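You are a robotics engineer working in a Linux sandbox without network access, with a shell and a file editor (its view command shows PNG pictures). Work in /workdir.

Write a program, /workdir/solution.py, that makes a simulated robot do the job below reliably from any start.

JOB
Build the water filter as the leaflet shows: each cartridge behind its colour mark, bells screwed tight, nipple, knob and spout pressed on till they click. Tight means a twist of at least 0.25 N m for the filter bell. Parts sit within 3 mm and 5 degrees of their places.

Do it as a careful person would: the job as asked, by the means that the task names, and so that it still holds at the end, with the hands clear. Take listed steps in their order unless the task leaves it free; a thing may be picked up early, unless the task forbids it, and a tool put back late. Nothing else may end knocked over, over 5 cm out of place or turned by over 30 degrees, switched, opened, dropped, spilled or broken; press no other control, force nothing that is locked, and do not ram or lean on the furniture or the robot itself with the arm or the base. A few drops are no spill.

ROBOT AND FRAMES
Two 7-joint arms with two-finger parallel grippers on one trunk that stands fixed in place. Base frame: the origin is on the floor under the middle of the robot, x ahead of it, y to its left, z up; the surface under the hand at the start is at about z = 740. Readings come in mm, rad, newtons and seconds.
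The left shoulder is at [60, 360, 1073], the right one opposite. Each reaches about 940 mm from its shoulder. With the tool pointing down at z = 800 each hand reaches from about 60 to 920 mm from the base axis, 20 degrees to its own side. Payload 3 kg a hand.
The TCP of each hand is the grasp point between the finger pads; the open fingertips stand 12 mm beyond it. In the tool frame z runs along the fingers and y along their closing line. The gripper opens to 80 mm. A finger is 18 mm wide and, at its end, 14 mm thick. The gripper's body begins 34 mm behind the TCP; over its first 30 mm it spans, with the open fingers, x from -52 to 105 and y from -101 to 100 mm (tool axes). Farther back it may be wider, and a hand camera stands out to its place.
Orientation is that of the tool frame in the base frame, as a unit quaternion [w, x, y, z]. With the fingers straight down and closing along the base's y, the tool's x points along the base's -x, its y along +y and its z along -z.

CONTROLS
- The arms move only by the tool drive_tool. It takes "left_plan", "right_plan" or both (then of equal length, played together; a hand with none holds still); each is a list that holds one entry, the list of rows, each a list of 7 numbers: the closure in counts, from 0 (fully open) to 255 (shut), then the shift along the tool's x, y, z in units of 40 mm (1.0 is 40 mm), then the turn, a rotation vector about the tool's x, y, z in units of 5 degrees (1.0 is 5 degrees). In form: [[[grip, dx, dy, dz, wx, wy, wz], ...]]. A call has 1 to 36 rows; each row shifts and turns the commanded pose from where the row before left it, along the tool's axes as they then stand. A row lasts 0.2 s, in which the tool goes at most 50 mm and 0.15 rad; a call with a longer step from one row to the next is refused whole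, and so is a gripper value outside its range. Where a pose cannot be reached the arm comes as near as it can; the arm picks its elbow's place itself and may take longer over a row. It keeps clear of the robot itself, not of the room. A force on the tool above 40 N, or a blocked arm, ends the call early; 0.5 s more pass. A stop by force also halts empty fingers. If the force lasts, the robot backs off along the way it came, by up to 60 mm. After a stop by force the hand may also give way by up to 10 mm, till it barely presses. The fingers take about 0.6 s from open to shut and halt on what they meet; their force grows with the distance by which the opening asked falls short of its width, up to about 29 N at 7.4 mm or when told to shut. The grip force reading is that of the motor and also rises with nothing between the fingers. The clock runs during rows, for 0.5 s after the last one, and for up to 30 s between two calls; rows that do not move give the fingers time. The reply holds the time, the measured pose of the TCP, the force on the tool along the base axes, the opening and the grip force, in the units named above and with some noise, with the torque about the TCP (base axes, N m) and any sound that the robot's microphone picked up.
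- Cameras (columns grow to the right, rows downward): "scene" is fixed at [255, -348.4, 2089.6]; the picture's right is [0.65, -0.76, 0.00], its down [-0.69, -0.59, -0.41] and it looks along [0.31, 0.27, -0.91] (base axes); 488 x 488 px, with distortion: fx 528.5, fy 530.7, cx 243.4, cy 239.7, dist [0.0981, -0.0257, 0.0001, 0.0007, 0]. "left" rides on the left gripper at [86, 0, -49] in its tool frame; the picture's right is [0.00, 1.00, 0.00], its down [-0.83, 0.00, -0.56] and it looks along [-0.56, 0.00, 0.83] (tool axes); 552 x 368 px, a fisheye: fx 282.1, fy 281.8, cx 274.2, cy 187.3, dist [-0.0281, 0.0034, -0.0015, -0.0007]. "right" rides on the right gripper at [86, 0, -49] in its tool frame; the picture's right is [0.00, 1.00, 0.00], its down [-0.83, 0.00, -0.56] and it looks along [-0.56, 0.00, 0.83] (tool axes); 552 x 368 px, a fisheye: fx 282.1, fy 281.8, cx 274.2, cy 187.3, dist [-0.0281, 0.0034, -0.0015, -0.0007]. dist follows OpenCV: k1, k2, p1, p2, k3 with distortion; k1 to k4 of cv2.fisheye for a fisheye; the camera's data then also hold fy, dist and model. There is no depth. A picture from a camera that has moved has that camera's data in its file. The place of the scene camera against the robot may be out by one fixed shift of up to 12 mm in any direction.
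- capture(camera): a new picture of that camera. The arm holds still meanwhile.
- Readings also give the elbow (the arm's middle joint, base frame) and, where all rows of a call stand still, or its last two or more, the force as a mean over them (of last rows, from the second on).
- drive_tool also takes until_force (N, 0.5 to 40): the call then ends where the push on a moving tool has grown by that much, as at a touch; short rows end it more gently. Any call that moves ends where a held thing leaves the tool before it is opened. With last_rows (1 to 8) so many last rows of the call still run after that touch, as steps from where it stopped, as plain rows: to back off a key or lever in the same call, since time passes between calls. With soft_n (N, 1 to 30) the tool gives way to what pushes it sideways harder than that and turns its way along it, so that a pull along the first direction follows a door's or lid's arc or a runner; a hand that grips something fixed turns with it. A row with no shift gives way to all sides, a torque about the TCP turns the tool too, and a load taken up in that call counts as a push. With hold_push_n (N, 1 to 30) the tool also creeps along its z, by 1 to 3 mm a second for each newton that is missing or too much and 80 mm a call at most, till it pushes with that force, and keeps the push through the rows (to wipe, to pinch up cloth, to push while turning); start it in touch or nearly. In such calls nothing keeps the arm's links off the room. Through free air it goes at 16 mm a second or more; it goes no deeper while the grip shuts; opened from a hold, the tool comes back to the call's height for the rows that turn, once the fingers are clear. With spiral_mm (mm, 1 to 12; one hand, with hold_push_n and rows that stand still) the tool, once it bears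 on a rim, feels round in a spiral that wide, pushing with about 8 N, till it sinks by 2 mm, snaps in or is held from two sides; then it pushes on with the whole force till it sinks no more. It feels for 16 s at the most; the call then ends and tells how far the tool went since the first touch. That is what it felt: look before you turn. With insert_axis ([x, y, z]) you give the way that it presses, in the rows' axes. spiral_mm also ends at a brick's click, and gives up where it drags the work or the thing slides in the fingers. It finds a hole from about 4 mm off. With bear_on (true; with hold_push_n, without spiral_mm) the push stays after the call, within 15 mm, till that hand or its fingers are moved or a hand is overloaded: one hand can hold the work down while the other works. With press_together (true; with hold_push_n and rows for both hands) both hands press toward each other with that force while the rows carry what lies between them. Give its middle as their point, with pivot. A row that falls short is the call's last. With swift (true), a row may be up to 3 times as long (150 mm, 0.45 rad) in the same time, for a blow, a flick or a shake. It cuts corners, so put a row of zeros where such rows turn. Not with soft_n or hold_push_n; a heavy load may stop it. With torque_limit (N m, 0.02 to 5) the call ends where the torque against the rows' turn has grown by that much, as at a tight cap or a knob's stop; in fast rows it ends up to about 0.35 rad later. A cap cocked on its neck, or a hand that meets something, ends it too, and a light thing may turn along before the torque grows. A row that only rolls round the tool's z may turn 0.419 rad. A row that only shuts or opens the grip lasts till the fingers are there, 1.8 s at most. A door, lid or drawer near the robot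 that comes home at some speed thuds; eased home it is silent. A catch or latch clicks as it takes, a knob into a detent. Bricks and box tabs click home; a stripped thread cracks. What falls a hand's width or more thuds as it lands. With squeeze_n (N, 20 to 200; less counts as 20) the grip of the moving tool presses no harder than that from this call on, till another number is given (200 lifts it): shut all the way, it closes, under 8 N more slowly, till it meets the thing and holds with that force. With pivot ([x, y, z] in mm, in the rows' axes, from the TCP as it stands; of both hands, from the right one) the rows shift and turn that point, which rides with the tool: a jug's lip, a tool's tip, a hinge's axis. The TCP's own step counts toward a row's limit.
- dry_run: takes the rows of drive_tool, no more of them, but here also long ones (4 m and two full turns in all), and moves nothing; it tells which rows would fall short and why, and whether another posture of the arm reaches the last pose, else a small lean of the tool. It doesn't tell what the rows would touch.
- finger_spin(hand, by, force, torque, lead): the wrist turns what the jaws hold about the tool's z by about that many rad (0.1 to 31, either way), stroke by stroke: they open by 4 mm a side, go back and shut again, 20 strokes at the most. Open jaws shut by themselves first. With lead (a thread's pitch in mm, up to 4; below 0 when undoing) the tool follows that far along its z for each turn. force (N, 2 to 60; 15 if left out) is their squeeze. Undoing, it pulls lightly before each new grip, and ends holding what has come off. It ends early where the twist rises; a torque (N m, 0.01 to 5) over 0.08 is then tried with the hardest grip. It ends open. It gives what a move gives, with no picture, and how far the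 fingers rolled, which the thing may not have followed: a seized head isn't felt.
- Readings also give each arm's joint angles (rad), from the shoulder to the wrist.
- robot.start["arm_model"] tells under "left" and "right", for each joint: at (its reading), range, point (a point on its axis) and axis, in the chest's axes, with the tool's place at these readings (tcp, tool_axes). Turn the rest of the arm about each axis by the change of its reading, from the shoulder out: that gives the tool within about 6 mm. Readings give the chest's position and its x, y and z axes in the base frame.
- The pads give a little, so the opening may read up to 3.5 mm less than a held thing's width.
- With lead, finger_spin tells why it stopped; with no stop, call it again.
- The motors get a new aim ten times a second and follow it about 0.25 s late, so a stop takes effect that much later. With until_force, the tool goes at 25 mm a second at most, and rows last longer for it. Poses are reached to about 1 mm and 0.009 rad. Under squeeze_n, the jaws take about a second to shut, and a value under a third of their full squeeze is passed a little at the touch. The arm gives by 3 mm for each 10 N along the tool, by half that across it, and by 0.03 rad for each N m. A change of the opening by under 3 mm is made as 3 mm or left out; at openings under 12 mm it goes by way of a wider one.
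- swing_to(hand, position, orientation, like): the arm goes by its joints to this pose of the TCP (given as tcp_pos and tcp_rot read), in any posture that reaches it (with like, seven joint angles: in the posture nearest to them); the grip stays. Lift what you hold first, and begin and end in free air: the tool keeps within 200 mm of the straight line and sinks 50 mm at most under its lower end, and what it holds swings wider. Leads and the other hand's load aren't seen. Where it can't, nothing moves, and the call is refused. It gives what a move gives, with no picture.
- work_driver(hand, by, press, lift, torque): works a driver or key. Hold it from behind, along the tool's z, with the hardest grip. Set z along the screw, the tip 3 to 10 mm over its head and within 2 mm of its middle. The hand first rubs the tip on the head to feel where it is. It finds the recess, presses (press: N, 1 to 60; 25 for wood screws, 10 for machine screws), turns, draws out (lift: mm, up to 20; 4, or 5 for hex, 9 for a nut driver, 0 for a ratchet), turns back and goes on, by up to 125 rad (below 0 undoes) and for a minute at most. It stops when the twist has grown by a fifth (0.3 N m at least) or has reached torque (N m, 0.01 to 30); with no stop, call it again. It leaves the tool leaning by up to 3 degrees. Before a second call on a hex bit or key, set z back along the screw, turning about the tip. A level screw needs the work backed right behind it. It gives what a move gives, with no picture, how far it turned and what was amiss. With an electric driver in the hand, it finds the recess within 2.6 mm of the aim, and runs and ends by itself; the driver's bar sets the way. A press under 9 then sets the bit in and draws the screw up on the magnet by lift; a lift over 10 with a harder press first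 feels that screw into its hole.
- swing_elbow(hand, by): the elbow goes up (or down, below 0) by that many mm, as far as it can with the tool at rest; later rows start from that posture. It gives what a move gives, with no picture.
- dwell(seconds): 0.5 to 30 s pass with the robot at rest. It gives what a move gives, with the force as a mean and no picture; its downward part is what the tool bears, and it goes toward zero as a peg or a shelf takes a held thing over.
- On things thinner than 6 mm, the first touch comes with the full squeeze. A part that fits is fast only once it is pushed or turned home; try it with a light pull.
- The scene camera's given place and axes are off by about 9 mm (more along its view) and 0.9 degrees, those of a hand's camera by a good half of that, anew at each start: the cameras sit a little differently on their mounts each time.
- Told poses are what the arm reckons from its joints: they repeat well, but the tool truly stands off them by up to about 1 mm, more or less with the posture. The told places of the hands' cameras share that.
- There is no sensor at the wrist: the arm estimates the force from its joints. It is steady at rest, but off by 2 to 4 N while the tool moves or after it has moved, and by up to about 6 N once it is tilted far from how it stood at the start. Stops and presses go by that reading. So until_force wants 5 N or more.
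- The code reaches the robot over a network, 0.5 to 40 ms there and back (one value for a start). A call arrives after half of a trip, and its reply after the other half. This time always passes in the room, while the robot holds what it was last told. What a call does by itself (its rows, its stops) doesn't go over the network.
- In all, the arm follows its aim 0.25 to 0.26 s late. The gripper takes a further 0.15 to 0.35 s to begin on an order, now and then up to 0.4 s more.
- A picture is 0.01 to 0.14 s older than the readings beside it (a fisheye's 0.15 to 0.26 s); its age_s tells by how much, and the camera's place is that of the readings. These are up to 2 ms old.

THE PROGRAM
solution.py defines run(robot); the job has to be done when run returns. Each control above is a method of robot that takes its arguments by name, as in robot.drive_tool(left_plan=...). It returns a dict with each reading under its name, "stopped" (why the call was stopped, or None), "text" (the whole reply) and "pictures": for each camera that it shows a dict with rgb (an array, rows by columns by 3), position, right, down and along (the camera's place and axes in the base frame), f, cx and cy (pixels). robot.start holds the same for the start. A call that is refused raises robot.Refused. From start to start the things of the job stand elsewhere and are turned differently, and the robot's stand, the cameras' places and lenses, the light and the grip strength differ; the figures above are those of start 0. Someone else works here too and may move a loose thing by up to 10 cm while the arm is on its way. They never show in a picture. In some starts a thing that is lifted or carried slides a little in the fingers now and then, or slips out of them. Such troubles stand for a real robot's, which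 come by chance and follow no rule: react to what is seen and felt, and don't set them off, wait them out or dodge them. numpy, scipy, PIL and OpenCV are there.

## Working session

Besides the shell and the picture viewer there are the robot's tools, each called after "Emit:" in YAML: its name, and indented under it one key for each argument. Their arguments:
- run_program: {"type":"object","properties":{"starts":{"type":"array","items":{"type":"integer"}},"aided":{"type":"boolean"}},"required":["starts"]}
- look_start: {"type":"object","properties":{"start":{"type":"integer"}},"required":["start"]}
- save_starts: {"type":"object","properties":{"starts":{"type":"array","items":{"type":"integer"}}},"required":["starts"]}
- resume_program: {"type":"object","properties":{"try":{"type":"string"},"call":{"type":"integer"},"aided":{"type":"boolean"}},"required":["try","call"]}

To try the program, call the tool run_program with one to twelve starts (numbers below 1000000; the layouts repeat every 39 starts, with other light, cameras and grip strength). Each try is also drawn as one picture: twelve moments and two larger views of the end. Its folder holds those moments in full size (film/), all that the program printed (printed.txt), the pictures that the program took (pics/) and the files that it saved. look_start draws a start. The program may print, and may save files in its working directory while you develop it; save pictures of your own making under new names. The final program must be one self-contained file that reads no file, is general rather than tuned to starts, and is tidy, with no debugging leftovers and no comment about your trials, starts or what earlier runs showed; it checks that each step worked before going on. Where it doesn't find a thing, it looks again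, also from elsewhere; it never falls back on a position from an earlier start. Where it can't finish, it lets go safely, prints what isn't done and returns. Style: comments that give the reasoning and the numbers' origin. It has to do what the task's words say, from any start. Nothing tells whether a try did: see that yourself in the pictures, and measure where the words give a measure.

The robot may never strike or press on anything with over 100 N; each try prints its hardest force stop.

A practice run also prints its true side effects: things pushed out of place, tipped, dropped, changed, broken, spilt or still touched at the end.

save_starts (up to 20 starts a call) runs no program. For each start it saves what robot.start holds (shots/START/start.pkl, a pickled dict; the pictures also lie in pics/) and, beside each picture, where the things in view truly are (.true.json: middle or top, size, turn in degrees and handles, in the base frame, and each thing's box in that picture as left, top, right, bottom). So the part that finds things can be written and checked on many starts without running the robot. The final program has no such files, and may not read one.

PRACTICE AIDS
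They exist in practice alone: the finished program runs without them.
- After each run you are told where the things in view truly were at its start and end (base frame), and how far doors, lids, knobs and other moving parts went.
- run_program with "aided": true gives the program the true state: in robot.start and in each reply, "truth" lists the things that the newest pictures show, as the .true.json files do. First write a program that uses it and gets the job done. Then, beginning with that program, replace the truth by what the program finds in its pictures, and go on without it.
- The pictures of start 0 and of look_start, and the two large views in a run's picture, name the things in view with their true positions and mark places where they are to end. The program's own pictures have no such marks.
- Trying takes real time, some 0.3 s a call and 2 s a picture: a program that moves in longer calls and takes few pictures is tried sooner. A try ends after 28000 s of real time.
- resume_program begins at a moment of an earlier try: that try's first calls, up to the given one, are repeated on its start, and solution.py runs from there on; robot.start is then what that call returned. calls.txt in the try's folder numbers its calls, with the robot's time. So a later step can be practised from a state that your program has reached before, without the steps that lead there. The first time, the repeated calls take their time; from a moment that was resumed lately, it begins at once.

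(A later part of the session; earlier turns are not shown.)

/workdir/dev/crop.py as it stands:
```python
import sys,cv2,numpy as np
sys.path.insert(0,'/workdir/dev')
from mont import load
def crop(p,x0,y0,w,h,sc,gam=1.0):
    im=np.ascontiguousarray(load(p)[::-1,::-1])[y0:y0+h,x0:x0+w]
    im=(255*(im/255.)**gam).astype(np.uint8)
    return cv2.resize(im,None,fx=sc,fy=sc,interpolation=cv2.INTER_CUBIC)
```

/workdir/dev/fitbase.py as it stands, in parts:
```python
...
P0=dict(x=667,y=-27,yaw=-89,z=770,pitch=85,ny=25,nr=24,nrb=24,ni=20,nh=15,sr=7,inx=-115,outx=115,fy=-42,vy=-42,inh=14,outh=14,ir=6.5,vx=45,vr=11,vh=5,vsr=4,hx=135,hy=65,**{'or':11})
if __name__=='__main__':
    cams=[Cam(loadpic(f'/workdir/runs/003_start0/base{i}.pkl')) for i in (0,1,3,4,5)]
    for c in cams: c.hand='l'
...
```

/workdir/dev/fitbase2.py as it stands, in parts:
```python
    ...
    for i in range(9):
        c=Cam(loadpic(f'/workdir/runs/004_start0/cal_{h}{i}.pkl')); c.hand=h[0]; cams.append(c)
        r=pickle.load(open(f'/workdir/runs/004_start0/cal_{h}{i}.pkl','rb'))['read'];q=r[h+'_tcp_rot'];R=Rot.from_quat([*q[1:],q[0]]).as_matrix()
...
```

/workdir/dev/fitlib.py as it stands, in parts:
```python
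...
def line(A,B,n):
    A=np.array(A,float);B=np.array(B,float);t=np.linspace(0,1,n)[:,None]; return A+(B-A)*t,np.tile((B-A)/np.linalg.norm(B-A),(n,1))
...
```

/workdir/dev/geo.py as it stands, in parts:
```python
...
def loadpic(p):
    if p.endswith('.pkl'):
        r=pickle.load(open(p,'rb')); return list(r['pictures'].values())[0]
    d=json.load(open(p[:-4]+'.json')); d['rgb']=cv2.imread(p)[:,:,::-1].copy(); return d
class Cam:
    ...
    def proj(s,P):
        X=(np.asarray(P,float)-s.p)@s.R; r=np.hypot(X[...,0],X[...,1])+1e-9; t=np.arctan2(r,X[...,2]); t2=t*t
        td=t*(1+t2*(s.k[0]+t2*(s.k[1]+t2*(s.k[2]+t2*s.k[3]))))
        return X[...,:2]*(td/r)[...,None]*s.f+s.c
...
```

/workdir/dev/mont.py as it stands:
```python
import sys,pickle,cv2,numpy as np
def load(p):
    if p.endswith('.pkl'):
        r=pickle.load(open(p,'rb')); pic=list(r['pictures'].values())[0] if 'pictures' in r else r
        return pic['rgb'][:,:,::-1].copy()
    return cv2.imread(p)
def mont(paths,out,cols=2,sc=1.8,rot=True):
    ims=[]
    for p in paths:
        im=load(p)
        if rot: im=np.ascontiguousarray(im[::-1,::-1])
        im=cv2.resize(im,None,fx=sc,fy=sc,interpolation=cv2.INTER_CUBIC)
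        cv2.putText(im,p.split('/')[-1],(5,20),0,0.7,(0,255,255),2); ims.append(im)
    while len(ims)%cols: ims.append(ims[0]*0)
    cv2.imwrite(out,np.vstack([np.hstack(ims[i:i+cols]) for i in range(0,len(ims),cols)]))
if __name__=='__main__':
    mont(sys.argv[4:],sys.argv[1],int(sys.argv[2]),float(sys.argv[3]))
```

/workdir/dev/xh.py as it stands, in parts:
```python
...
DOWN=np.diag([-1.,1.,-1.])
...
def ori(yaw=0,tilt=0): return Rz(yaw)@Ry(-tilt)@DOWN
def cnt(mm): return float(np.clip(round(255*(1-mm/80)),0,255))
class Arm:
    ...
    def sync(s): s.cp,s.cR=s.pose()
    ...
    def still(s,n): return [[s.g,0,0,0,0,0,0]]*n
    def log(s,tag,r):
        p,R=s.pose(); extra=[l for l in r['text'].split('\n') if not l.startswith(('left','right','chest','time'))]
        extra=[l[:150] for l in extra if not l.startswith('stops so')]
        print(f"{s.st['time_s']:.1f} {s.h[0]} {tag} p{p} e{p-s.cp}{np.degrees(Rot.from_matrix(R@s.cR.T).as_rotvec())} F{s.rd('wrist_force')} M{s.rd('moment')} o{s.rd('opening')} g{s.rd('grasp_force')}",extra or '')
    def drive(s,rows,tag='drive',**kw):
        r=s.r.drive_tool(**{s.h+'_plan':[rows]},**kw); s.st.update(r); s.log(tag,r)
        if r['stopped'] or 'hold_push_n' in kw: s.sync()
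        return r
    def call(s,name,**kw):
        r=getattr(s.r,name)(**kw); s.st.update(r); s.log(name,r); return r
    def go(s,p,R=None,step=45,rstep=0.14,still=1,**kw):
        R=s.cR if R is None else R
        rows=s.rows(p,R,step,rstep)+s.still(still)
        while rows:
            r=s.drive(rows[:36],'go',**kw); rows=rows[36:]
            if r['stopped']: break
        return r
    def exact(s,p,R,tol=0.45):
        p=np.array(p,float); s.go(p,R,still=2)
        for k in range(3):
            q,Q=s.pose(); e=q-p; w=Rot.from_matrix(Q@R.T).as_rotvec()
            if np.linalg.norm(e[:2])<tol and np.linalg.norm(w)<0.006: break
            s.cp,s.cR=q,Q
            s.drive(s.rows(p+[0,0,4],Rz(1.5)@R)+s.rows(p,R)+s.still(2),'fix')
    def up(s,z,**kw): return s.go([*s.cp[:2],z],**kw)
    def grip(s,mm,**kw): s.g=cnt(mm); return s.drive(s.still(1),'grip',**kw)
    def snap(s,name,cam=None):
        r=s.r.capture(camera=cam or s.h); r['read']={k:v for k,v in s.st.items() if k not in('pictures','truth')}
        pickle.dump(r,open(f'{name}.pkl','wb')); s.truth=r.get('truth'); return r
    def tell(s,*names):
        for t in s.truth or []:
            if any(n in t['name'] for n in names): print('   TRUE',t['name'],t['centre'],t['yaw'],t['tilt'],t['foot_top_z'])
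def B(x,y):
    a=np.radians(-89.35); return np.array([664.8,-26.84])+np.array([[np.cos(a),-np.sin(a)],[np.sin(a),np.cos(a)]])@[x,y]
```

View /workdir/v/a.png

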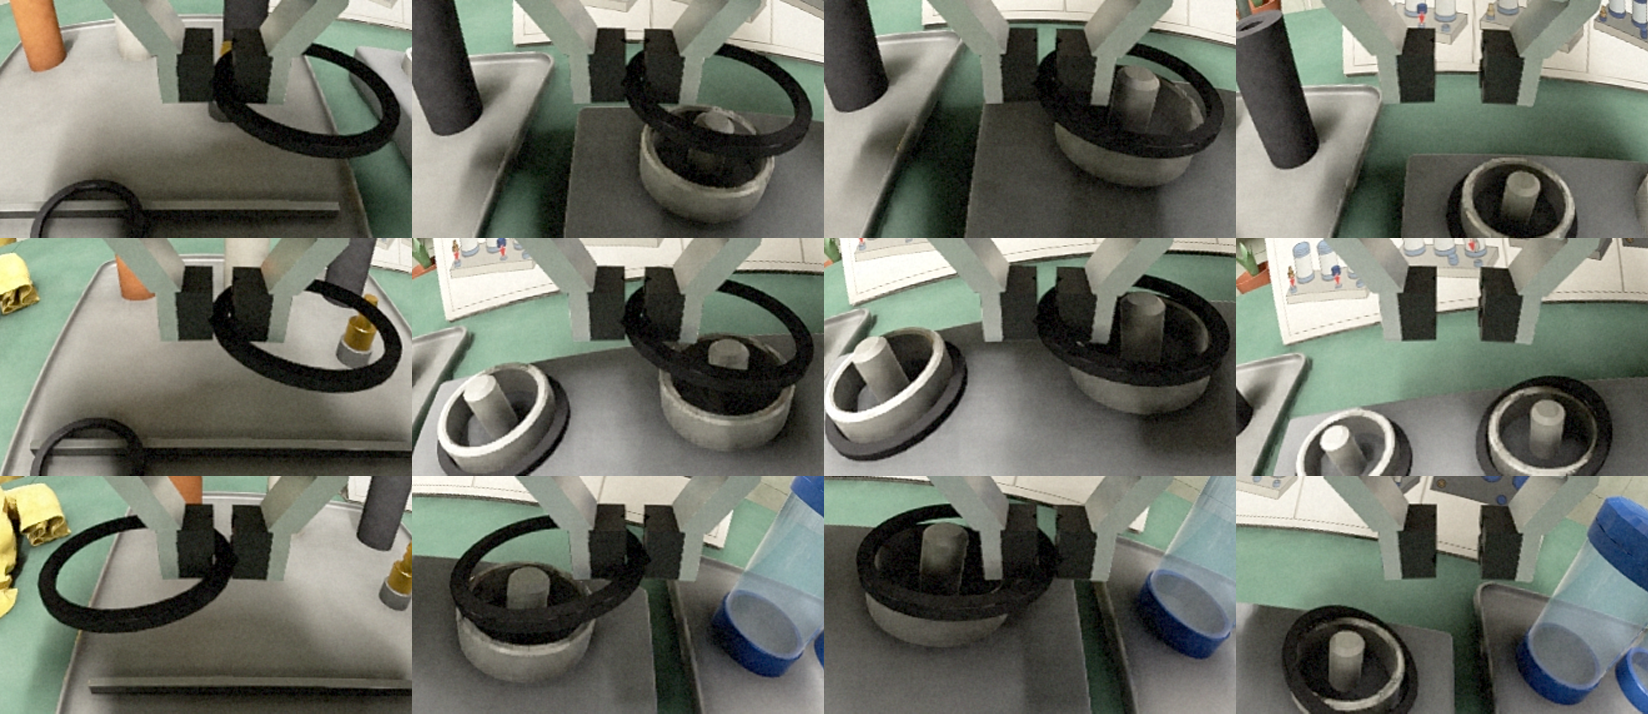

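```bash
cd /workdir; cat > dev/rect.py <<'E'
from geo import *
p=pickle.load(open('/workdir/dev/p0.pkl','rb')); CORR={h:np.array([p[h[0]+str(i)] for i in range(6)]) for h in('left','right')}
def side(f,h,c,w,z0,z1,res,dirn=None,grid=10,corr=None):
    cam=Cam(loadpic(f),CORR[h] if corr is None else corr); d=np.array(c)-cam.p[:2]; d/=np.linalg.norm(d); e=np.array([d[1],-d[0],0]) if dirn is None else np.array(dirn)
    a,z=np.meshgrid(np.arange(w[0],w[1],res),np.arange(z1,z0,-res)); P=np.array([*c,0])+a[...,None]*e+z[...,None]*[0,0,1]
    uv=cam.proj(P).astype(np.float32); im=cv2.remap((255*(cam.rgb[:,:,::-1]/255.)**.75).astype(np.uint8),uv[...,0],uv[...,1],cv2.INTER_CUBIC)
    o=im.copy()
    for g in range(-200,200,grid):
        x=int((g-w[0])/res); cv2.line(o,(x,0),(x,999),(0,0,255) if g==0 else (0,200,255),1)
    for g in range(700,1000,grid):
        y=int((z1-g)/res); cv2.line(o,(0,y),(999,y),(0,200,255),1); cv2.putText(im,str(g),(2,y-2),0,.35,(0,0,255));cv2.putText(o,str(g),(2,y-2),0,.35,(0,0,255))
    return cv2.addWeighted(im,.6,o,.4,0)
if __name__=='__main__':
    D='/workdir/runs/003_start0/';E='/workdir/runs/004_start0/'
    ims=[side(D+'bell1.pkl','right',(750.5,-240),(-40,40),735,895,.25),side(E+'part_right11.pkl','right',(601,-360),(-20,85),735,895,.25,dirn=[.035,-1,0]),
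     side(D+'spout0.pkl','right',(601,-360),(-20,20),735,895,.25),
     np.vstack([side(D+'nip1.pkl','left',(679,219),(-20,20),735,799,.2),side(D+'knob1.pkl','right',(576,-265),(-20,20),735,799,.2)])]
    cv2.imwrite('/workdir/v/a.png',np.hstack(ims))
E
cd dev; python3 -c "
import numpy as np
a=np.radians(-88);M=np.array([[np.cos(a),-np.sin(a)],[np.sin(a),np.cos(a)]]);print(M@[52,-70]+[669,-332],M@[22,-70]+[669,-332])"; python3 rect.py
```

```text
[ 600.85741594 -386.41128777] [ 599.81043104 -356.42956296]
```

View /workdir/v/a.png

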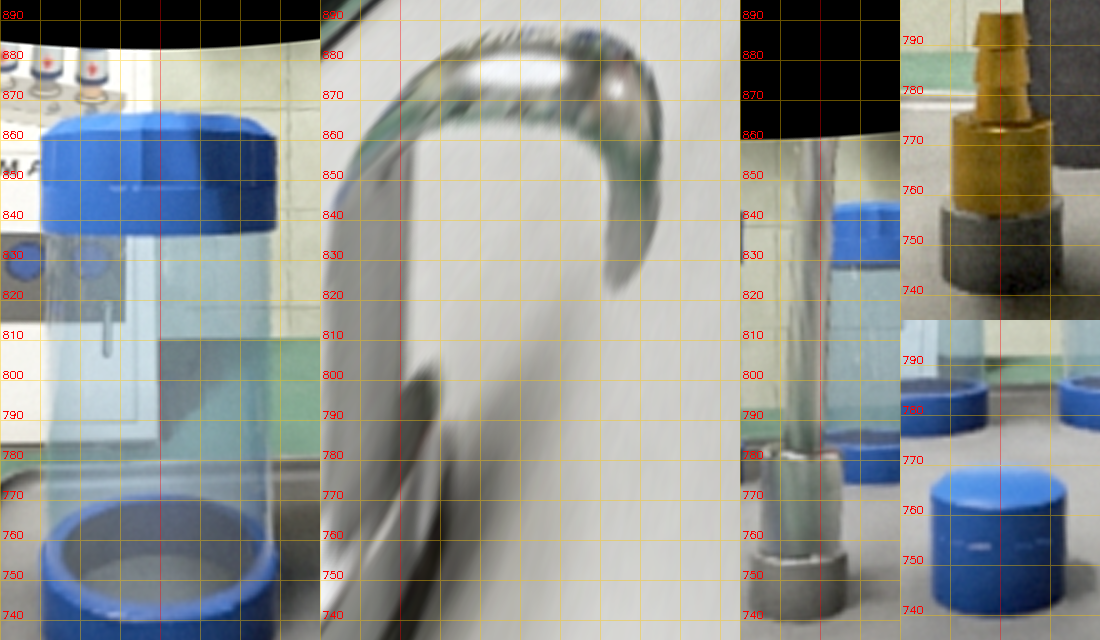

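```bash
cd /workdir; cat dev/xh.py > solution.py; cat >> solution.py <<'E'
def run(robot):
    st=dict(robot.start); L=Arm(robot,'left',st); R=Arm(robot,'right',st)
    R.go([548,-380,1060],DOWN)
    for k,(x,y) in enumerate([(579.3,211.3),(588.6,298.8),(598,386)]):
        O=ori(-6); side=[1,1,-1][k]; q=np.array([x,y])+side*26.5*O[:2,1]
        L.grip(20); L.go([*q,830],O); L.exact([*q,775],O); L.up(763,step=10)
        L.grip([0,0,0][k],squeeze_n=20); L.up(840)
        c=B((k-1)*86.44,25.94); O=ori(0); c=c+[0,side*26.5]
        L.go([*c,840],O); L.exact([*c,810],O); L.snap(f'ring{k}d'); L.tell('ring'); L.up(801,step=5,until_force=6)
        L.grip(13); L.up(850); L.snap(f'ring{k}f'); L.tell('ring')
    for k,(x,y) in enumerate([(775.6,278.6),(766.3,191.1),(785,366)]):
        O=ori(0)
        L.grip(56); L.up(900); L.go([x,y,900],O); L.exact([x,y,860],O); L.up(825)
        L.grip(0,squeeze_n=200); L.snap(f'cart{k}a'); L.up(980); 
        c=B((k-1)*86.44,25.94)
        L.go([*c,980],O); L.exact([*c,886],O); L.snap(f'cart{k}b'); L.tell('cart'); L.up(852,step=5,until_force=6); L.snap(f'cart{k}c')
        L.grip(56); L.up(920); L.snap(f'cart{k}d'); L.tell('cart','base')
    L.go([560,300,1000],DOWN)
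    x,y=750.5,-240; O=ori(0); k=0
    R.grip(72); R.go([x,y,930],O); R.exact([x,y,885],O); R.up(855); R.grip(0); R.snap('bell0a'); R.up(1020); R.snap('bell0b')
    c=B((k-1)*86.44,25.94)
    R.go([*c,1020],O); R.exact([*c,990],O); R.snap('bell0c'); R.tell('bell'); R.exact([*c,908],O); R.snap('bell0d'); R.up(880,step=5,until_force=6); R.snap('bell0e'); R.tell('bell')
E
```

```text
(no output)
```

Emit:
run_program:
  starts: [0]
  aided: true

```text
start 0: the program ran to its end; ended at 152 s after 125 calls; force stops 0; side effects: filter bell is still touched; picture: runs/008_start0/film.png
truly, at the start (base frame, mm): filter base middle [667.0, -27.0, 769.0], turned -89.0 degrees; seal ring middle [598.0, 386.0, 754.0], turned -96.0 degrees; sediment cartridge middle [776.0, 279.0, 792.0], turned -96.0 degrees; seal ring middle [589.0, 299.0, 754.0], turned -96.0 degrees; carbon cartridge middle [766.0, 191.0, 792.0], turned -96.0 degrees; seal ring middle [579.0, 211.0, 754.0], turned -96.0 degrees; ceramic cartridge middle [785.0, 366.0, 792.0], turned -96.0 degrees; filter bell middle [750.0, -240.0, 804.0], turned -88.0 degrees; filter bell middle [754.0, -328.0, 804.0], turned -88.0 degrees; filter bell middle [757.0, -416.0, 804.0], turned -88.0 degrees; hose nipple middle [679.0, 219.0, 770.0], turned -96.0 degrees; swan spout middle [601.0, -386.0, 817.0], turned 2.0 degrees; tap knob middle [576.0, -265.0, 755.0], turned -88.0 degrees; aluminium tray middle [686.0, 288.0, 749.0], turned -96.0 degrees; baking tray middle [669.0, -332.0, 749.0], turned -88.0 degrees
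truly, at the end (base frame, mm): filter base middle [667.0, -26.0, 769.0], turned -89.0 degrees; seal ring middle [692.0, -113.0, 776.0], turned -90.0 degrees; sediment cartridge middle [690.0, 60.0, 822.0], turned -96.0 degrees; seal ring middle [691.0, -27.0, 776.0], turned -90.0 degrees; carbon cartridge middle [692.0, -26.0, 822.0], turned -96.0 degrees; seal ring middle [690.0, 59.0, 776.0], turned -91.0 degrees; ceramic cartridge middle [784.0, 368.0, 792.0], turned -106.0 degrees; filter bell middle [690.0, 60.0, 845.0], turned -88.0 degrees; filter bell middle [754.0, -328.0, 804.0], turned -88.0 degrees; filter bell middle [757.0, -416.0, 804.0], turned -88.0 degrees; hose nipple middle [679.0, 219.0, 770.0], turned -96.0 degrees; swan spout middle [601.0, -386.0, 817.0], turned 2.0 degrees; tap knob middle [576.0, -265.0, 755.0], turned -88.0 degrees; aluminium tray middle [686.0, 288.0, 749.0], turned -96.0 degrees; filter leaflet middle [956.0, -34.0, 873.0], turned -90.0 degrees; baking tray middle [669.0, -332.0, 749.0], turned -88.0 degrees
9.0] -89.0 0 [740.0, 798.0]
   TRUE sediment cartridge [690.0, 59.0, 822.0] -97.0 0 [774.0, 870.0]
   TRUE carbon cartridge [691.0, -26.0, 822.0] -96.0 0 [774.0, 870.0]
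   TRUE ceramic cartridge [784.0, 368.0, 792.0] -106.0 0 [744.0, 840.0]
133.2 l go p[ 559.1  300.2 1000. ] e[-0.9  0.2  0. ][-0.23 -0.23  0.  ] F[-1.4, 0.2, 0.3] M[-0.06, -0.16, -0.03] o56.1 g0.2 
134.2 r grip p[ 547.2 -379.8 1059.5] e[-0.8  0.2 -0.5][0. 0. 0.] F[-1.3, -1.5, 1.0] M[0.26, 0.03, 0.15] o72.1 g0.0 
136.4 r go p[ 749.2 -239.1  928.8] e[-1.3  0.9 -1.2][-0.11  0.    0.  ] F[-0.7, -0.5, 0.1] M[0.09, -0.04, 0.21] o72.1 g0.0 
137.6 r go p[ 749.6 -239.6  883.9] e[-0.9  0.4 -1.1][0. 0. 0.] F[-0.5, -0.1, 0.6] M[0.07, 0.0, 0.07] o72.1 g0.1 
138.9 r fix p[ 750.4 -240.1  885.5] e[-0.1 -0.1  0.5][0. 0. 0.] F[-1.0, -0.6, -0.6] M[0.09, -0.11, 0.12] o72.1 g0.1 
139.9 r go p[ 750.  -240.3  855.6] e[-0.5 -0.3  0.6][0. 0. 0.] F[-2.1, -1.1, 0.6] M[0.04, -0.14, 0.12] o72.1 g0.0 
141.5 r grip p[ 750.2 -240.3  855.5] e[-0.3 -0.3  0.5][-0.11 -0.11  0.  ] F[-2.0, -0.8, 0.8] M[0.05, -0.15, 0.14] o57.5 g29.2 
143.1 r go p[ 750.1 -239.9 1021.2] e[-0.4  0.1  1.2][-0.11 -0.11  0.  ] F[-0.6, -0.8, -0.9] M[0.2, 0.0, 0.08] o57.5 g29.0 
145.4 r go p[ 689.3   59.8 1020. ] e[-0.46 -0.09  0.  ][-0.11 -0.11  0.  ] F[-2.1, -0.7, -0.4] M[0.08, -0.11, 0.05] o57.5 g29.0 
146.6 r go p[689.9  59.9 989.9] e[ 0.14  0.01 -0.1 ][-0.11 -0.11  0.  ] F[-1.1, -0.3, -0.5] M[0.14, 0.02, 0.13] o57.5 g29.0 
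   TRUE filter bell [689.0, 60.0, 939.0] -88.0 1 [878.0, 999.0]
   TRUE filter bell [754.0, -328.0, 804.0] -88.0 0 [744.0, 864.0]
   TRUE filter bell [757.0, -416.0, 804.0] -88.0 0 [744.0, 864.0]
148.0 r go p[689.6  59.3 908. ] e[-0.16 -0.59  0.  ][-0.11 -0.11  0.  ] F[-1.8, 0.0, -0.5] M[0.04, 0.11, 0.13] o57.5 g29.1 
149.3 r fix p[689.3  60.3 908.5] e[-0.46  0.41  0.5 ][0.34 0.23 0.  ] F[-1.6, -0.5, -0.4] M[0.05, -0.07, 0.08] o57.5 g28.8 
150.6 r fix p[690.1  59.6 907.6] e[ 0.34 -0.29 -0.4 ][ 0.   -0.23  0.  ] F[-1.8, -0.1, 0.5] M[0.15, -0.04, 0.03] o57.5 g29.9 
152.1 r go p[690.8  59.1 896.2] e[ 1.04 -0.79 16.2 ][ 0.   -0.23  0.  ] F[-1.6, -1.4, 0.3] M[0.16, -0.14, 0.02] o57.5 g28.9 ["stopped in row 4 (right hand): the force on the tool changed by as much as was asked; the commanded pose now lies on the row's line, as far along as t"]
   TRUE filter bell [690.0, 60.0, 845.0] -88.0 0 [785.0, 905.0]
   TRUE filter bell [754.0, -328.0, 804.0] -88.0 0 [744.0, 864.0]
   TRUE filter bell [757.0, -416.0, 804.0] -88.0 0 [744.0, 864.0]
```

```bash
cd /workdir; D=runs/008_start0; awk '$1>70 && $1<126 || /TRUE (cer|car|sed)/' $D/printed.txt | grep -v " fix " | grep -v TRUE| sed 's/ M\[[^]]*\]//' | cut -c1-200; tail -12 $D/calls.txt | head -3; tail -1 $D/calls.txt;  python3 - <<'E'
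import sys; sys.path.insert(0,'/workdir/dev')
from crop import *
D='/workdir/runs/008_start0/'
cv2.imwrite('/workdir/v/a.png',np.vstack([np.hstack([crop(D+f'{s}.pkl',110,0,330,280,1.1,.7) for s in r]) for r in (['cart0a','cart0b','cart0c','cart2a'],['bell0a','bell0c','bell0d','bell0e'])]))
E
```

```text
70.4 l go p[ 691.8 -138.3  899.9] e[ 0.08  1.18 -0.1 ][-0.23 -0.11 -0.11] F[-0.4, 0.5, -1.1] o55.8 g0.0 
73.2 l go p[777.4 279.6 898. ] e[ 1.8  1.  -2. ][-0.23 -0.11 -0.11] F[-0.9, 1.9, 0.7] o55.8 g0.1 
74.3 l go p[777.3 278.5 857.9] e[ 1.7 -0.1 -2.1][-0.23 -0.11 -0.11] F[-1.6, 1.9, 1.3] o55.8 g0.1 
76.8 l go p[775.7 278.9 825.4] e[0.1 0.3 0.4][0.   0.   0.11] F[-0.6, 2.0, 0.1] o55.8 g0.1 
78.4 l grip p[775.7 279.  825.7] e[0.1 0.4 0.7][0.   0.   0.11] F[-0.6, 2.0, -0.2] o35.4 g29.6 
80.0 l go p[775.3 278.8 980.9] e[-0.3  0.2  0.9][0.   0.   0.11] F[-0.9, 1.2, 1.6] o35.4 g28.8 
82.0 l go p[689.4  59.7 980.5] e[-0.36 -0.19  0.5 ][0.   0.   0.11] F[-0.4, 0.9, 0.6] o35.4 g29.0 
83.5 l go p[689.1  60.2 886.4] e[-0.66  0.31  0.4 ][0.   0.   0.11] F[-1.3, 0.6, -0.6] o35.4 g29.5 
87.0 l go p[690.5  59.6 855.8] e[ 0.74 -0.29  3.8 ][ 0.    0.   -0.34] F[-1.0, 0.0, 1.1] o35.4 g29.4 ["stopped in row 8 (left hand): the force on the tool changed by as much as was asked; the commande
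88.2 l grip p[690.5  59.6 855.8] e[0. 0. 0.][0. 0. 0.] F[-1.0, 0.1, 0.9] o55.4 g0.0 
89.4 l go p[690.2  59.4 920.4] e[-0.3 -0.2  0.4][0. 0. 0.] F[0.0, 1.3, 0.2] o55.4 g0.0 
90.2 l grip p[690.3  59.4 920.1] e[-0.2 -0.2  0.1][0. 0. 0.] F[0.0, 1.3, 0.3] o55.4 g0.0 
91.1 l go p[690.1  59.5 899.7] e[-0.4 -0.1 -0.3][0. 0. 0.] F[-1.5, 0.9, -0.2] o55.4 g0.1 
92.8 l go p[766.2 191.5 899.6] e[-0.1  0.4 -0.4][-0.11  0.    0.  ] F[-0.3, 1.5, 0.6] o55.4 g0.0 
93.9 l go p[766.2 191.  860. ] e[-0.1 -0.1  0. ][-0.11  0.    0.  ] F[-2.4, 1.4, 0.5] o55.4 g0.1 
94.9 l go p[766.2 190.9 824.8] e[-0.1 -0.2 -0.2][0. 0. 0.] F[0.3, 0.6, 0.6] o55.4 g0.0 
96.5 l grip p[766.1 191.2 825.1] e[-0.2  0.1  0.1][-0.11  0.    0.  ] F[0.2, 0.3, 0.4] o35.5 g29.4 
98.1 l go p[766.  191.5 980.7] e[-0.3  0.4  0.7][-0.11  0.    0.  ] F[-1.2, -0.5, 0.5] o35.5 g29.2 
100.2 l go p[690.6 -27.1 980.1] e[-0.14 -0.55  0.1 ][-0.11  0.    0.  ] F[-1.5, 0.8, 0.7] o35.5 g29.2 
101.8 l go p[690.9 -26.5 886.1] e[0.16 0.05 0.1 ][-0.11  0.    0.  ] F[-1.0, 1.1, -0.2] o35.5 g29.2 
104.1 l go p[691.1 -26.4 854.9] e[0.36 0.15 2.9 ][-0.11  0.    0.  ] F[-0.3, 1.3, 1.6] o35.5 g28.4 ["stopped in row 8 (left hand): the force on the tool changed by as much as was asked; the commanded 
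105.3 l grip p[691.1 -26.4 854.9] e[0. 0. 0.][0. 0. 0.] F[-0.4, 1.3, 1.4] o55.4 g0.1 
106.4 l go p[691.  -26.9 919.9] e[-0.1 -0.5 -0.1][-0.   -0.11  0.  ] F[-0.9, 1.3, 1.0] o55.4 g0.1 
107.2 l grip p[690.9 -26.9 919.6] e[-0.2 -0.5 -0.4][0. 0. 0.] F[-0.8, 1.4, 0.8] o55.4 g0.1 
108.1 l go p[691.2 -26.9 899.6] e[ 0.1 -0.5 -0.4][0. 0. 0.] F[-0.8, -0.2, 1.5] o55.4 g0.0 
111.4 l go p[784.3 366.1 900.2] e[-0.7  0.1  0.2][-0.11  0.    0.  ] F[-1.6, -0.3, -1.7] o55.4 g0.1 
113.3 l go p[785.5 365.6 860. ] e[ 0.5 -0.4  0. ][-0.11  0.    0.  ] F[-1.9, 0.4, 1.7] o55.4 g0.0 
118.3 l go p[785.2 365.9 824.7] e[ 0.2 -0.1 -0.3][-0.11 -0.11  0.  ] F[-0.8, 1.1, -0.1] o55.4 g0.1 
120.0 l grip p[785.2 366.  824.8] e[ 0.2  0.  -0.2][ 0.   -0.23  0.  ] F[-0.6, 1.5, 0.2] o35.5 g29.4 
121.2 l go p[784.8 366.5 943.7] e[ -0.2   0.5 -36.3][-0.11 -0.11  0.  ] F[-0.5, 1.4, 0.6] o0.0 g22.5 ['stopped in row 4 (left hand): the held thing left the tool; the commanded pose is now the measure
124.2 l go p[ 691.2 -113.3  979.9] e[-0.52 -0.32 -0.1 ][-0.11 -0.23  0.  ] F[-1.1, 0.6, -0.3] o0.0 g22.9 
125.7 l go p[ 691.4 -112.9  885.9] e[-0.32  0.08 -0.1 ][-0.11 -0.23  0.  ] F[-0.2, 0.3, -0.8] o0.0 g22.7 
114 141.6 s capture
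115 143.1 s drive_tool
116 143.1 s capture
125 152.1 s capture
```

View /workdir/v/a.png

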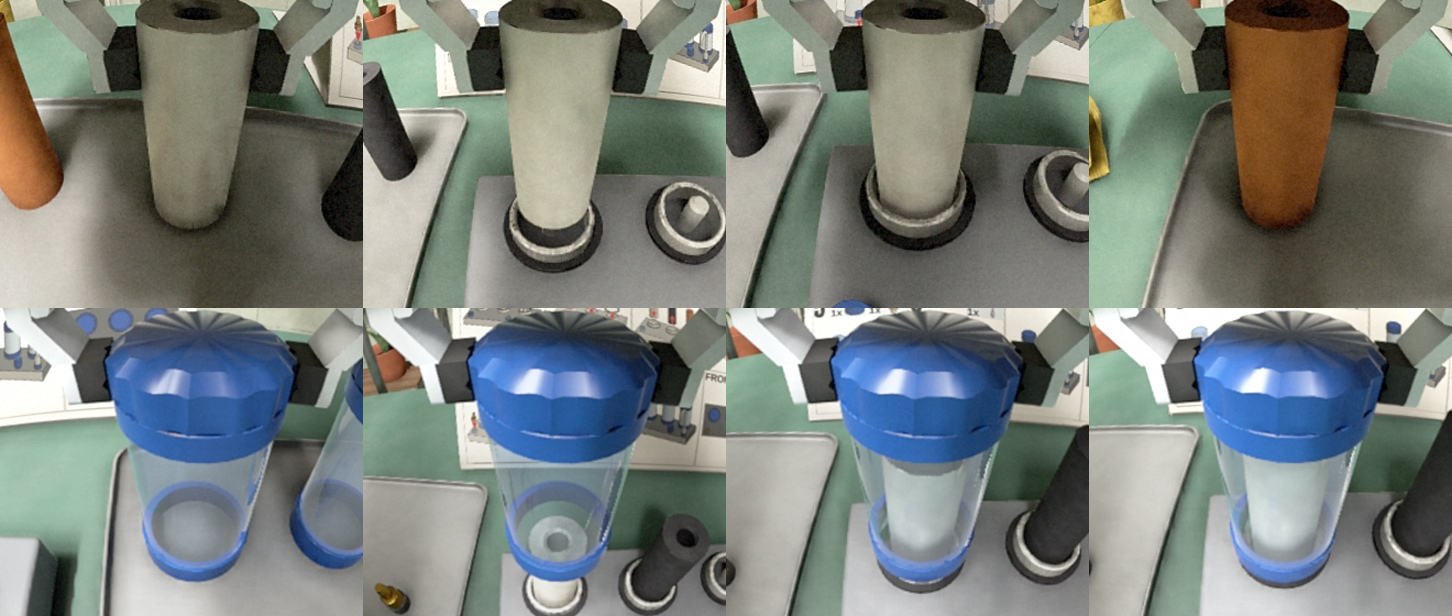

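```bash
cd /workdir; sed -i 's/extra=\[l\[:150\]/extra=[l[:260]/' dev/xh.py; cat dev/xh.py > solution.py; cat >> solution.py <<'E'
def run(robot):
    print(robot.start.keys())
    st=dict(robot.dwell(seconds=.5)); L=Arm(robot,'left',st); R=Arm(robot,'right',st); R.g=255.
    for i in range(7):
        r=R.call('finger_spin',hand='right',by=3.14,force=15,torque=0.35,lead=3); R.snap(f'spin{i}')
        for t in R.truth:
            if t['name'] in('filter bell','filter base') and t['centre'][1]>-100: print('   ',t)
        if i==0: print(r['text'])
    R.sync(); R.g=cnt(72); R.grip(72); R.up(950); R.snap('end'); R.tell('ring','bell')
E
```

```text
(no output)
```

Emit:
resume_program:
  try: "runs/008_start0"
  call: 125
  aided: true

```text
start 0: the program ran to its end; ended at 287 s after 18 calls; force stops 0; side effects: none; picture: runs/009_start0/film.png
truly, at the start (base frame, mm): filter base middle [667.0, -27.0, 769.0], turned -89.0 degrees; seal ring middle [598.0, 386.0, 754.0], turned -96.0 degrees; sediment cartridge middle [776.0, 279.0, 792.0], turned -96.0 degrees; seal ring middle [589.0, 299.0, 754.0], turned -96.0 degrees; carbon cartridge middle [766.0, 191.0, 792.0], turned -96.0 degrees; seal ring middle [579.0, 211.0, 754.0], turned -96.0 degrees; ceramic cartridge middle [785.0, 366.0, 792.0], turned -96.0 degrees; filter bell middle [750.0, -240.0, 804.0], turned -88.0 degrees; filter bell middle [754.0, -328.0, 804.0], turned -88.0 degrees; filter bell middle [757.0, -416.0, 804.0], turned -88.0 degrees; hose nipple middle [679.0, 219.0, 770.0], turned -96.0 degrees; swan spout middle [601.0, -386.0, 817.0], turned 2.0 degrees; tap knob middle [576.0, -265.0, 755.0], turned -88.0 degrees; aluminium tray middle [686.0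, 288.0, 749.0], turned -96.0 degrees; baking tray middle [669.0, -332.0, 749.0], turned -88.0 degrees
truly, at the end (base frame, mm): filter base middle [667.0, -26.0, 769.0], turned -89.0 degrees; seal ring middle [692.0, -113.0, 776.0], turned -90.0 degrees; sediment cartridge middle [691.0, 60.0, 822.0], turned -97.0 degrees; seal ring middle [691.0, -27.0, 776.0], turned -90.0 degrees; carbon cartridge middle [692.0, -26.0, 822.0], turned -96.0 degrees; seal ring middle [690.0, 59.0, 776.0], turned -91.0 degrees; ceramic cartridge middle [784.0, 368.0, 792.0], turned -106.0 degrees; filter bell middle [690.0, 60.0, 838.0], turned -93.0 degrees; filter bell middle [754.0, -328.0, 804.0], turned -88.0 degrees; filter bell middle [757.0, -416.0, 804.0], turned -88.0 degrees; hose nipple middle [679.0, 219.0, 770.0], turned -96.0 degrees; swan spout middle [601.0, -386.0, 817.0], turned 2.0 degrees; tap knob middle [576.0, -265.0, 755.0], turned -88.0 degrees; aluminium tray middle [686.0, 288.0, 749.0], turned -96.0 degrees; filter leaflet middle [956.0, -34.0, 873.0], turned -90.0 degrees; yellow t-shirt middle [810.0, 583.0, 766.0], its own corners (two of the hem, then the upper outer ends) [[775.0, 600.0, 742.0], [761.0, 581.0, 742.0], [809.0, 496.0, 741.0], [723.0, 680.0, 741.0]], the middle of its top edge [820.0, 636.0, 741.0], 24% lying open
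ers rolled: 3.142', 'strokes: 3']
    {'name': 'filter base', 'centre': [667.0, -26.0, 769.0], 'size': [270.0, 130.0, 58.0], 'yaw': -89.0, 'tilt': 0, 'foot_top_z': [740.0, 798.0]}
    {'name': 'filter bell', 'centre': [690.0, 60.0, 838.0], 'size': [58.0, 58.0, 120.0], 'yaw': -88.0, 'tilt': 0, 'foot_top_z': [778.0, 898.0]}
260.2 r finger_spin p[690.5  59.4 889.1] e[-0.1  0.3 -6.9][ 0.01  0.21 52.62] F[-0.9, -0.5, 0.9] M[0.18, 0.01, 0.1] o72.4 g0.1 ['fingers rolled: 0.017', 'strokes: 2', 'stopped: the twist at the wrist rose to the torque asked for']
    {'name': 'filter base', 'centre': [667.0, -26.0, 769.0], 'size': [270.0, 130.0, 58.0], 'yaw': -89.0, 'tilt': 0, 'foot_top_z': [740.0, 798.0]}
    {'name': 'filter bell', 'centre': [690.0, 60.0, 838.0], 'size': [58.0, 58.0, 120.0], 'yaw': -93.0, 'tilt': 0, 'foot_top_z': [778.0, 898.0]}
272.3 r finger_spin p[690.7  59.4 889.1] e[ 0.1  0.3 -6.9][-0.22  0.1  51.08] F[-0.8, -0.4, 0.7] M[-0.01, -0.09, 0.05] o72.4 g0.0 ['fingers rolled: 0.017', 'strokes: 2', 'stopped: the twist at the wrist rose to the torque asked for']
    {'name': 'filter base', 'centre': [667.0, -26.0, 769.0], 'size': [270.0, 130.0, 58.0], 'yaw': -89.0, 'tilt': 0, 'foot_top_z': [740.0, 798.0]}
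    {'name': 'filter bell', 'centre': [690.0, 60.0, 838.0], 'size': [58.0, 58.0, 120.0], 'yaw': -92.0, 'tilt': 0, 'foot_top_z': [778.0, 898.0]}
284.8 r finger_spin p[690.8  59.5 889.1] e[ 0.2  0.4 -6.9][-0.09  0.1  46.92] F[-0.8, -0.9, -0.4] M[0.12, -0.01, 0.04] o72.4 g0.1 ['fingers rolled: 0.017', 'strokes: 2', 'stopped: the twist at the wrist rose to the torque asked for']
    {'name': 'filter base', 'centre': [667.0, -26.0, 769.0], 'size': [270.0, 130.0, 58.0], 'yaw': -89.0, 'tilt': 0, 'foot_top_z': [740.0, 798.0]}
    {'name': 'filter bell', 'centre': [690.0, 60.0, 838.0], 'size': [58.0, 58.0, 120.0], 'yaw': -93.0, 'tilt': 0, 'foot_top_z': [778.0, 898.0]}
285.6 r grip p[690.8  59.5 889.2] e[0.  0.  0.1][0. 0. 0.] F[-0.9, -0.9, -0.3] M[0.11, -0.01, 0.03] o72.4 g0.1 
286.7 r go p[690.8  59.8 950.4] e[0.  0.3 0.4][0. 0. 0.] F[-1.4, 0.9, 0.2] M[-0.05, -0.09, -0.12] o72.4 g0.0 
   TRUE seal ring [692.0, -113.0, 776.0] -90.0 0 [774.0, 778.0]
   TRUE seal ring [691.0, -27.0, 776.0] -90.0 0 [774.0, 778.0]
   TRUE seal ring [690.0, 59.0, 776.0] -91.0 0 [774.0, 778.0]
   TRUE filter bell [690.0, 60.0, 838.0] -93.0 0 [778.0, 898.0]
   TRUE filter bell [754.0, -328.0, 804.0] -88.0 0 [744.0, 864.0]
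   TRUE filter bell [757.0, -416.0, 804.0] -88.0 0 [744.0, 864.0]
```

```bash
cd /workdir; cat $(ls -d runs/* | tail -1)/printed.txt | grep -v "^left\|^chest\|^right" | cut -c1-500 | head -16
```

```text
dict_keys(['stopped', 'text', 'time_s', 'left_tcp_pos', 'left_tcp_rot', 'left_wrist_force', 'left_moment', 'left_opening', 'left_grasp_force', 'left_joint angles', 'left_elbow', 'right_tcp_pos', 'right_tcp_rot', 'right_wrist_force', 'right_moment', 'right_opening', 'right_grasp_force', 'right_joint angles', 'right_elbow', 'chest position', 'chest axes', 'taken', 'truth', 'pictures', 'arm_model'])
169.2 r finger_spin p[690.4  58.9 894.4] e[-0.2 -0.2 -1.6][ -0.12  -0.03 -59.85] F[-2.0, -0.3, 1.0] M[0.1, -0.14, 0.2] o73.3 g0.1 ['fingers rolled: 3.142', 'strokes: 2']
    {'name': 'filter base', 'centre': [667.0, -26.0, 769.0], 'size': [270.0, 130.0, 58.0], 'yaw': -89.0, 'tilt': 0, 'foot_top_z': [740.0, 798.0]}
    {'name': 'filter bell', 'centre': [690.0, 60.0, 843.0], 'size': [58.0, 58.0, 120.0], 'yaw': 93.0, 'tilt': 0, 'foot_top_z': [783.0, 903.0]}
time_s: 169.2
fingers rolled: 3.142
strokes: 2
192.8 r finger_spin p[690.2  59.  892.8] e[-0.4 -0.1 -3.2][ -0.48   0.33 -60.16] F[-1.6, -0.6, -0.3] M[0.09, -0.09, 0.02] o72.2 g0.0 ['fingers rolled: 3.142', 'strokes: 3']
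    {'name': 'filter base', 'centre': [667.0, -26.0, 769.0], 'size': [270.0, 130.0, 58.0], 'yaw': -89.0, 'tilt': 0, 'foot_top_z': [740.0, 798.0]}
    {'name': 'filter bell', 'centre': [690.0, 60.0, 841.0], 'size': [58.0, 58.0, 120.0], 'yaw': -88.0, 'tilt': 0, 'foot_top_z': [781.0, 901.0]}
216.2 r finger_spin p[690.5  58.7 891.2] e[-0.1 -0.4 -4.8][  0.24   0.33 -60.51] F[-0.6, -1.0, -0.2] M[0.23, 0.01, 0.06] o72.2 g0.0 ['fingers rolled: 3.142', 'strokes: 3']
    {'name': 'filter base', 'centre': [667.0, -26.0, 769.0], 'size': [270.0, 130.0, 58.0], 'yaw': -89.0, 'tilt': 0, 'foot_top_z': [740.0, 798.0]}
    {'name': 'filter bell', 'centre': [690.0, 60.0, 840.0], 'size': [58.0, 58.0, 120.0], 'yaw': 92.0, 'tilt': 0, 'foot_top_z': [780.0, 900.0]}
239.8 r finger_spin p[690.3  59.1 889.1] e[-0.3  0.  -6.9][  0.6    0.57 -60.92] F[-1.8, -1.9, 0.3] M[0.23, -0.09, 0.12] o72.2 g0.1 ['fingers rolled: 3.142', 'strokes: 3']
    {'name': 'filter base', 'centre': [667.0, -26.0, 769.0], 'size': [270.0, 130.0, 58.0], 'yaw': -89.0, 'tilt': 0, 'foot_top_z': [740.0, 798.0]}
    {'name': 'filter bell', 'centre': [690.0, 60.0, 838.0], 'size': [58.0, 58.0, 120.0], 'yaw': -88.0, 'tilt': 0, 'foot_top_z': [778.0, 898.0]}
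```

```bash
cd /workdir; cat dev/xh.py > solution.py; cat >> solution.py <<'E'
def run(robot):
    st=dict(robot.dwell(seconds=.5)); L=Arm(robot,'left',st); R=Arm(robot,'right',st); R.g=255.
    def tell():
        R.snap('x')
        print('   ',[(t['centre'],t['yaw']) for t in R.truth if t['name'] in('filter bell','filter base') and t['centre'][1]>-100])
    r=R.call('finger_spin',hand='right',by=12.0,force=20,torque=0.35,lead=3.5); tell()
    R.sync(); R.g=cnt(72); R.go(R.cp,ori(0)); R.grip(0,squeeze_n=200)
    for i in range(22):
        R.drive([[255,0,0,0,0,0,.6]]+R.still(2)); 
        if i%2==1: tell()
E
```

```text
(no output)
```

Emit:
resume_program:
  try: "runs/008_start0"
  call: 125
  aided: true

```text
start 0: the program ran to its end; ended at 232 s after 38 calls; force stops 0; side effects: filter bell is still touched; picture: runs/010_start0/film.png
truly, at the start (base frame, mm): filter base middle [667.0, -27.0, 769.0], turned -89.0 degrees; seal ring middle [598.0, 386.0, 754.0], turned -96.0 degrees; sediment cartridge middle [776.0, 279.0, 792.0], turned -96.0 degrees; seal ring middle [589.0, 299.0, 754.0], turned -96.0 degrees; carbon cartridge middle [766.0, 191.0, 792.0], turned -96.0 degrees; seal ring middle [579.0, 211.0, 754.0], turned -96.0 degrees; ceramic cartridge middle [785.0, 366.0, 792.0], turned -96.0 degrees; filter bell middle [750.0, -240.0, 804.0], turned -88.0 degrees; filter bell middle [754.0, -328.0, 804.0], turned -88.0 degrees; filter bell middle [757.0, -416.0, 804.0], turned -88.0 degrees; hose nipple middle [679.0, 219.0, 770.0], turned -96.0 degrees; swan spout middle [601.0, -386.0, 817.0], turned 2.0 degrees; tap knob middle [576.0, -265.0, 755.0], turned -88.0 degrees; aluminium tray middle [686.0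, 288.0, 749.0], turned -96.0 degrees; baking tray middle [669.0, -332.0, 749.0], turned -88.0 degrees
truly, at the end (base frame, mm): filter base middle [667.0, -27.0, 769.0], turned -90.0 degrees; seal ring middle [691.0, -113.0, 776.0], turned -90.0 degrees; sediment cartridge middle [691.0, 59.0, 822.0], turned -97.0 degrees; seal ring middle [691.0, -27.0, 776.0], turned -90.0 degrees; carbon cartridge middle [692.0, -27.0, 822.0], turned -96.0 degrees; seal ring middle [691.0, 58.0, 776.0], turned -93.0 degrees; ceramic cartridge middle [784.0, 368.0, 792.0], turned -106.0 degrees; filter bell middle [691.0, 59.0, 838.0], turned -99.0 degrees; filter bell middle [754.0, -328.0, 804.0], turned -88.0 degrees; filter bell middle [757.0, -416.0, 804.0], turned -88.0 degrees; hose nipple middle [679.0, 219.0, 770.0], turned -96.0 degrees; swan spout middle [601.0, -386.0, 817.0], turned 2.0 degrees; tap knob middle [576.0, -265.0, 755.0], turned -88.0 degrees; aluminium tray middle [686.0, 288.0, 749.0], turned -96.0 degrees; filter leaflet middle [956.0, -34.0, 873.0], turned -90.0 degrees; baking tray middle [669.0, -332.0, 749.0], turned -88.0 degrees
F[-1.5, -1.2, 0.3] M[0.13, 0.03, 0.04] o57.5 g28.9 
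216.0 r drive p[689.5  59.4 889.1] e[ 0.5  0.7 -0.7][  0.12  -0.12 -23.65] F[-0.7, -0.8, 0.3] M[0.09, 0.0, 0.07] o57.5 g28.7 
    [([667.0, -26.0, 769.0], -89.0), ([690.0, 60.0, 838.0], -79.0)]
217.2 r drive p[689.5  59.4 889. ] e[ 0.5  0.7 -0.8][  0.12  -0.12 -26.71] F[-0.9, -0.5, 0.0] M[0.18, -0.01, 0.08] o57.5 g28.9 
218.3 r drive p[689.6  59.4 889. ] e[ 0.6  0.7 -0.8][  0.12  -0.12 -29.66] F[-1.0, -0.4, -0.9] M[0.13, 0.01, 0.09] o57.5 g28.5 
    [([667.0, -26.0, 769.0], -89.0), ([690.0, 60.0, 838.0], -85.0)]
219.5 r drive p[689.6  59.5 889. ] e[ 0.6  0.8 -0.8][  0.    -0.12 -32.77] F[-2.2, -1.5, -1.2] M[0.59, -0.44, 0.21] o57.5 g28.9 
220.7 r drive p[689.6  59.5 889. ] e[ 0.6  0.8 -0.8][  0.    -0.12 -35.38] F[-0.9, -0.1, -0.7] M[0.24, -0.14, 0.33] o57.5 g28.7 
    [([667.0, -26.0, 769.0], -89.0), ([690.0, 60.0, 838.0], -91.0)]
221.8 r drive p[689.6  59.6 889. ] e[ 0.6  0.9 -0.8][  0.    -0.12 -38.07] F[-1.7, -1.1, 0.4] M[0.01, -0.03, 0.51] o57.5 g28.6 
223.0 r drive p[689.6  59.6 889. ] e[ 0.6  0.9 -0.8][  0.    -0.12 -40.35] F[1.9, 2.1, -0.3] M[0.09, -0.26, 0.84] o57.5 g28.6 
    [([667.0, -26.0, 769.0], -89.0), ([690.0, 60.0, 838.0], -96.0)]
224.2 r drive p[689.2  60.1 889.1] e[ 0.2  1.4 -0.7][  0.    -0.12 -43.07] F[-1.2, 3.1, -0.2] M[-0.34, 0.25, 0.9] o57.5 g28.8 
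225.3 r drive p[689.3  60.2 889.2] e[ 0.3  1.5 -0.6][  0.    -0.12 -46.41] F[-0.3, 4.3, 0.7] M[-0.06, -0.07, 0.78] o57.5 g28.7 
    [([667.0, -26.0, 769.0], -89.0), ([690.0, 60.0, 838.0], -98.0)]
226.5 r drive p[689.3  60.5 889.3] e[ 0.3  1.8 -0.5][  0.12   0.   -49.69] F[0.6, 5.7, 0.0] M[-0.32, 0.31, 0.56] o57.5 g28.6 
227.6 r drive p[690.2  59.7 889.5] e[ 1.2  1.  -0.3][  0.36   0.   -52.87] F[0.1, 3.2, 0.3] M[0.22, -0.34, 0.6] o57.1 g28.0 
    [([667.0, -27.0, 769.0], -89.0), ([690.0, 60.0, 838.0], -98.0)]
228.8 r drive p[689.8  60.8 889.2] e[ 0.8  2.1 -0.6][  0.36   0.   -55.64] F[1.5, 5.5, 0.0] M[-0.35, 0.2, 0.62] o57.3 g29.1 
230.0 r drive p[690.1  60.6 889.2] e[ 1.1  1.9 -0.6][  0.36  -0.12 -58.57] F[1.0, 4.9, 1.8] M[-0.41, 0.24, 0.69] o57.5 g28.9 
    [([667.0, -27.0, 769.0], -90.0), ([691.0, 60.0, 838.0], -98.0)]
231.2 r drive p[690.5  60.  889.6] e[ 1.5  1.3 -0.2][  0.36   0.   -61.59] F[1.7, 4.2, 1.4] M[-0.03, 0.06, 0.68] o57.3 g28.6 
232.3 r drive p[690.3  60.4 889.6] e[ 1.3  1.7 -0.2][  0.36   0.   -64.01] F[0.2, 4.8, 2.2] M[-0.22, 0.33, 0.97] o57.3 g28.8 
    [([667.0, -27.0, 769.0], -90.0), ([691.0, 59.0, 838.0], -99.0)]
```

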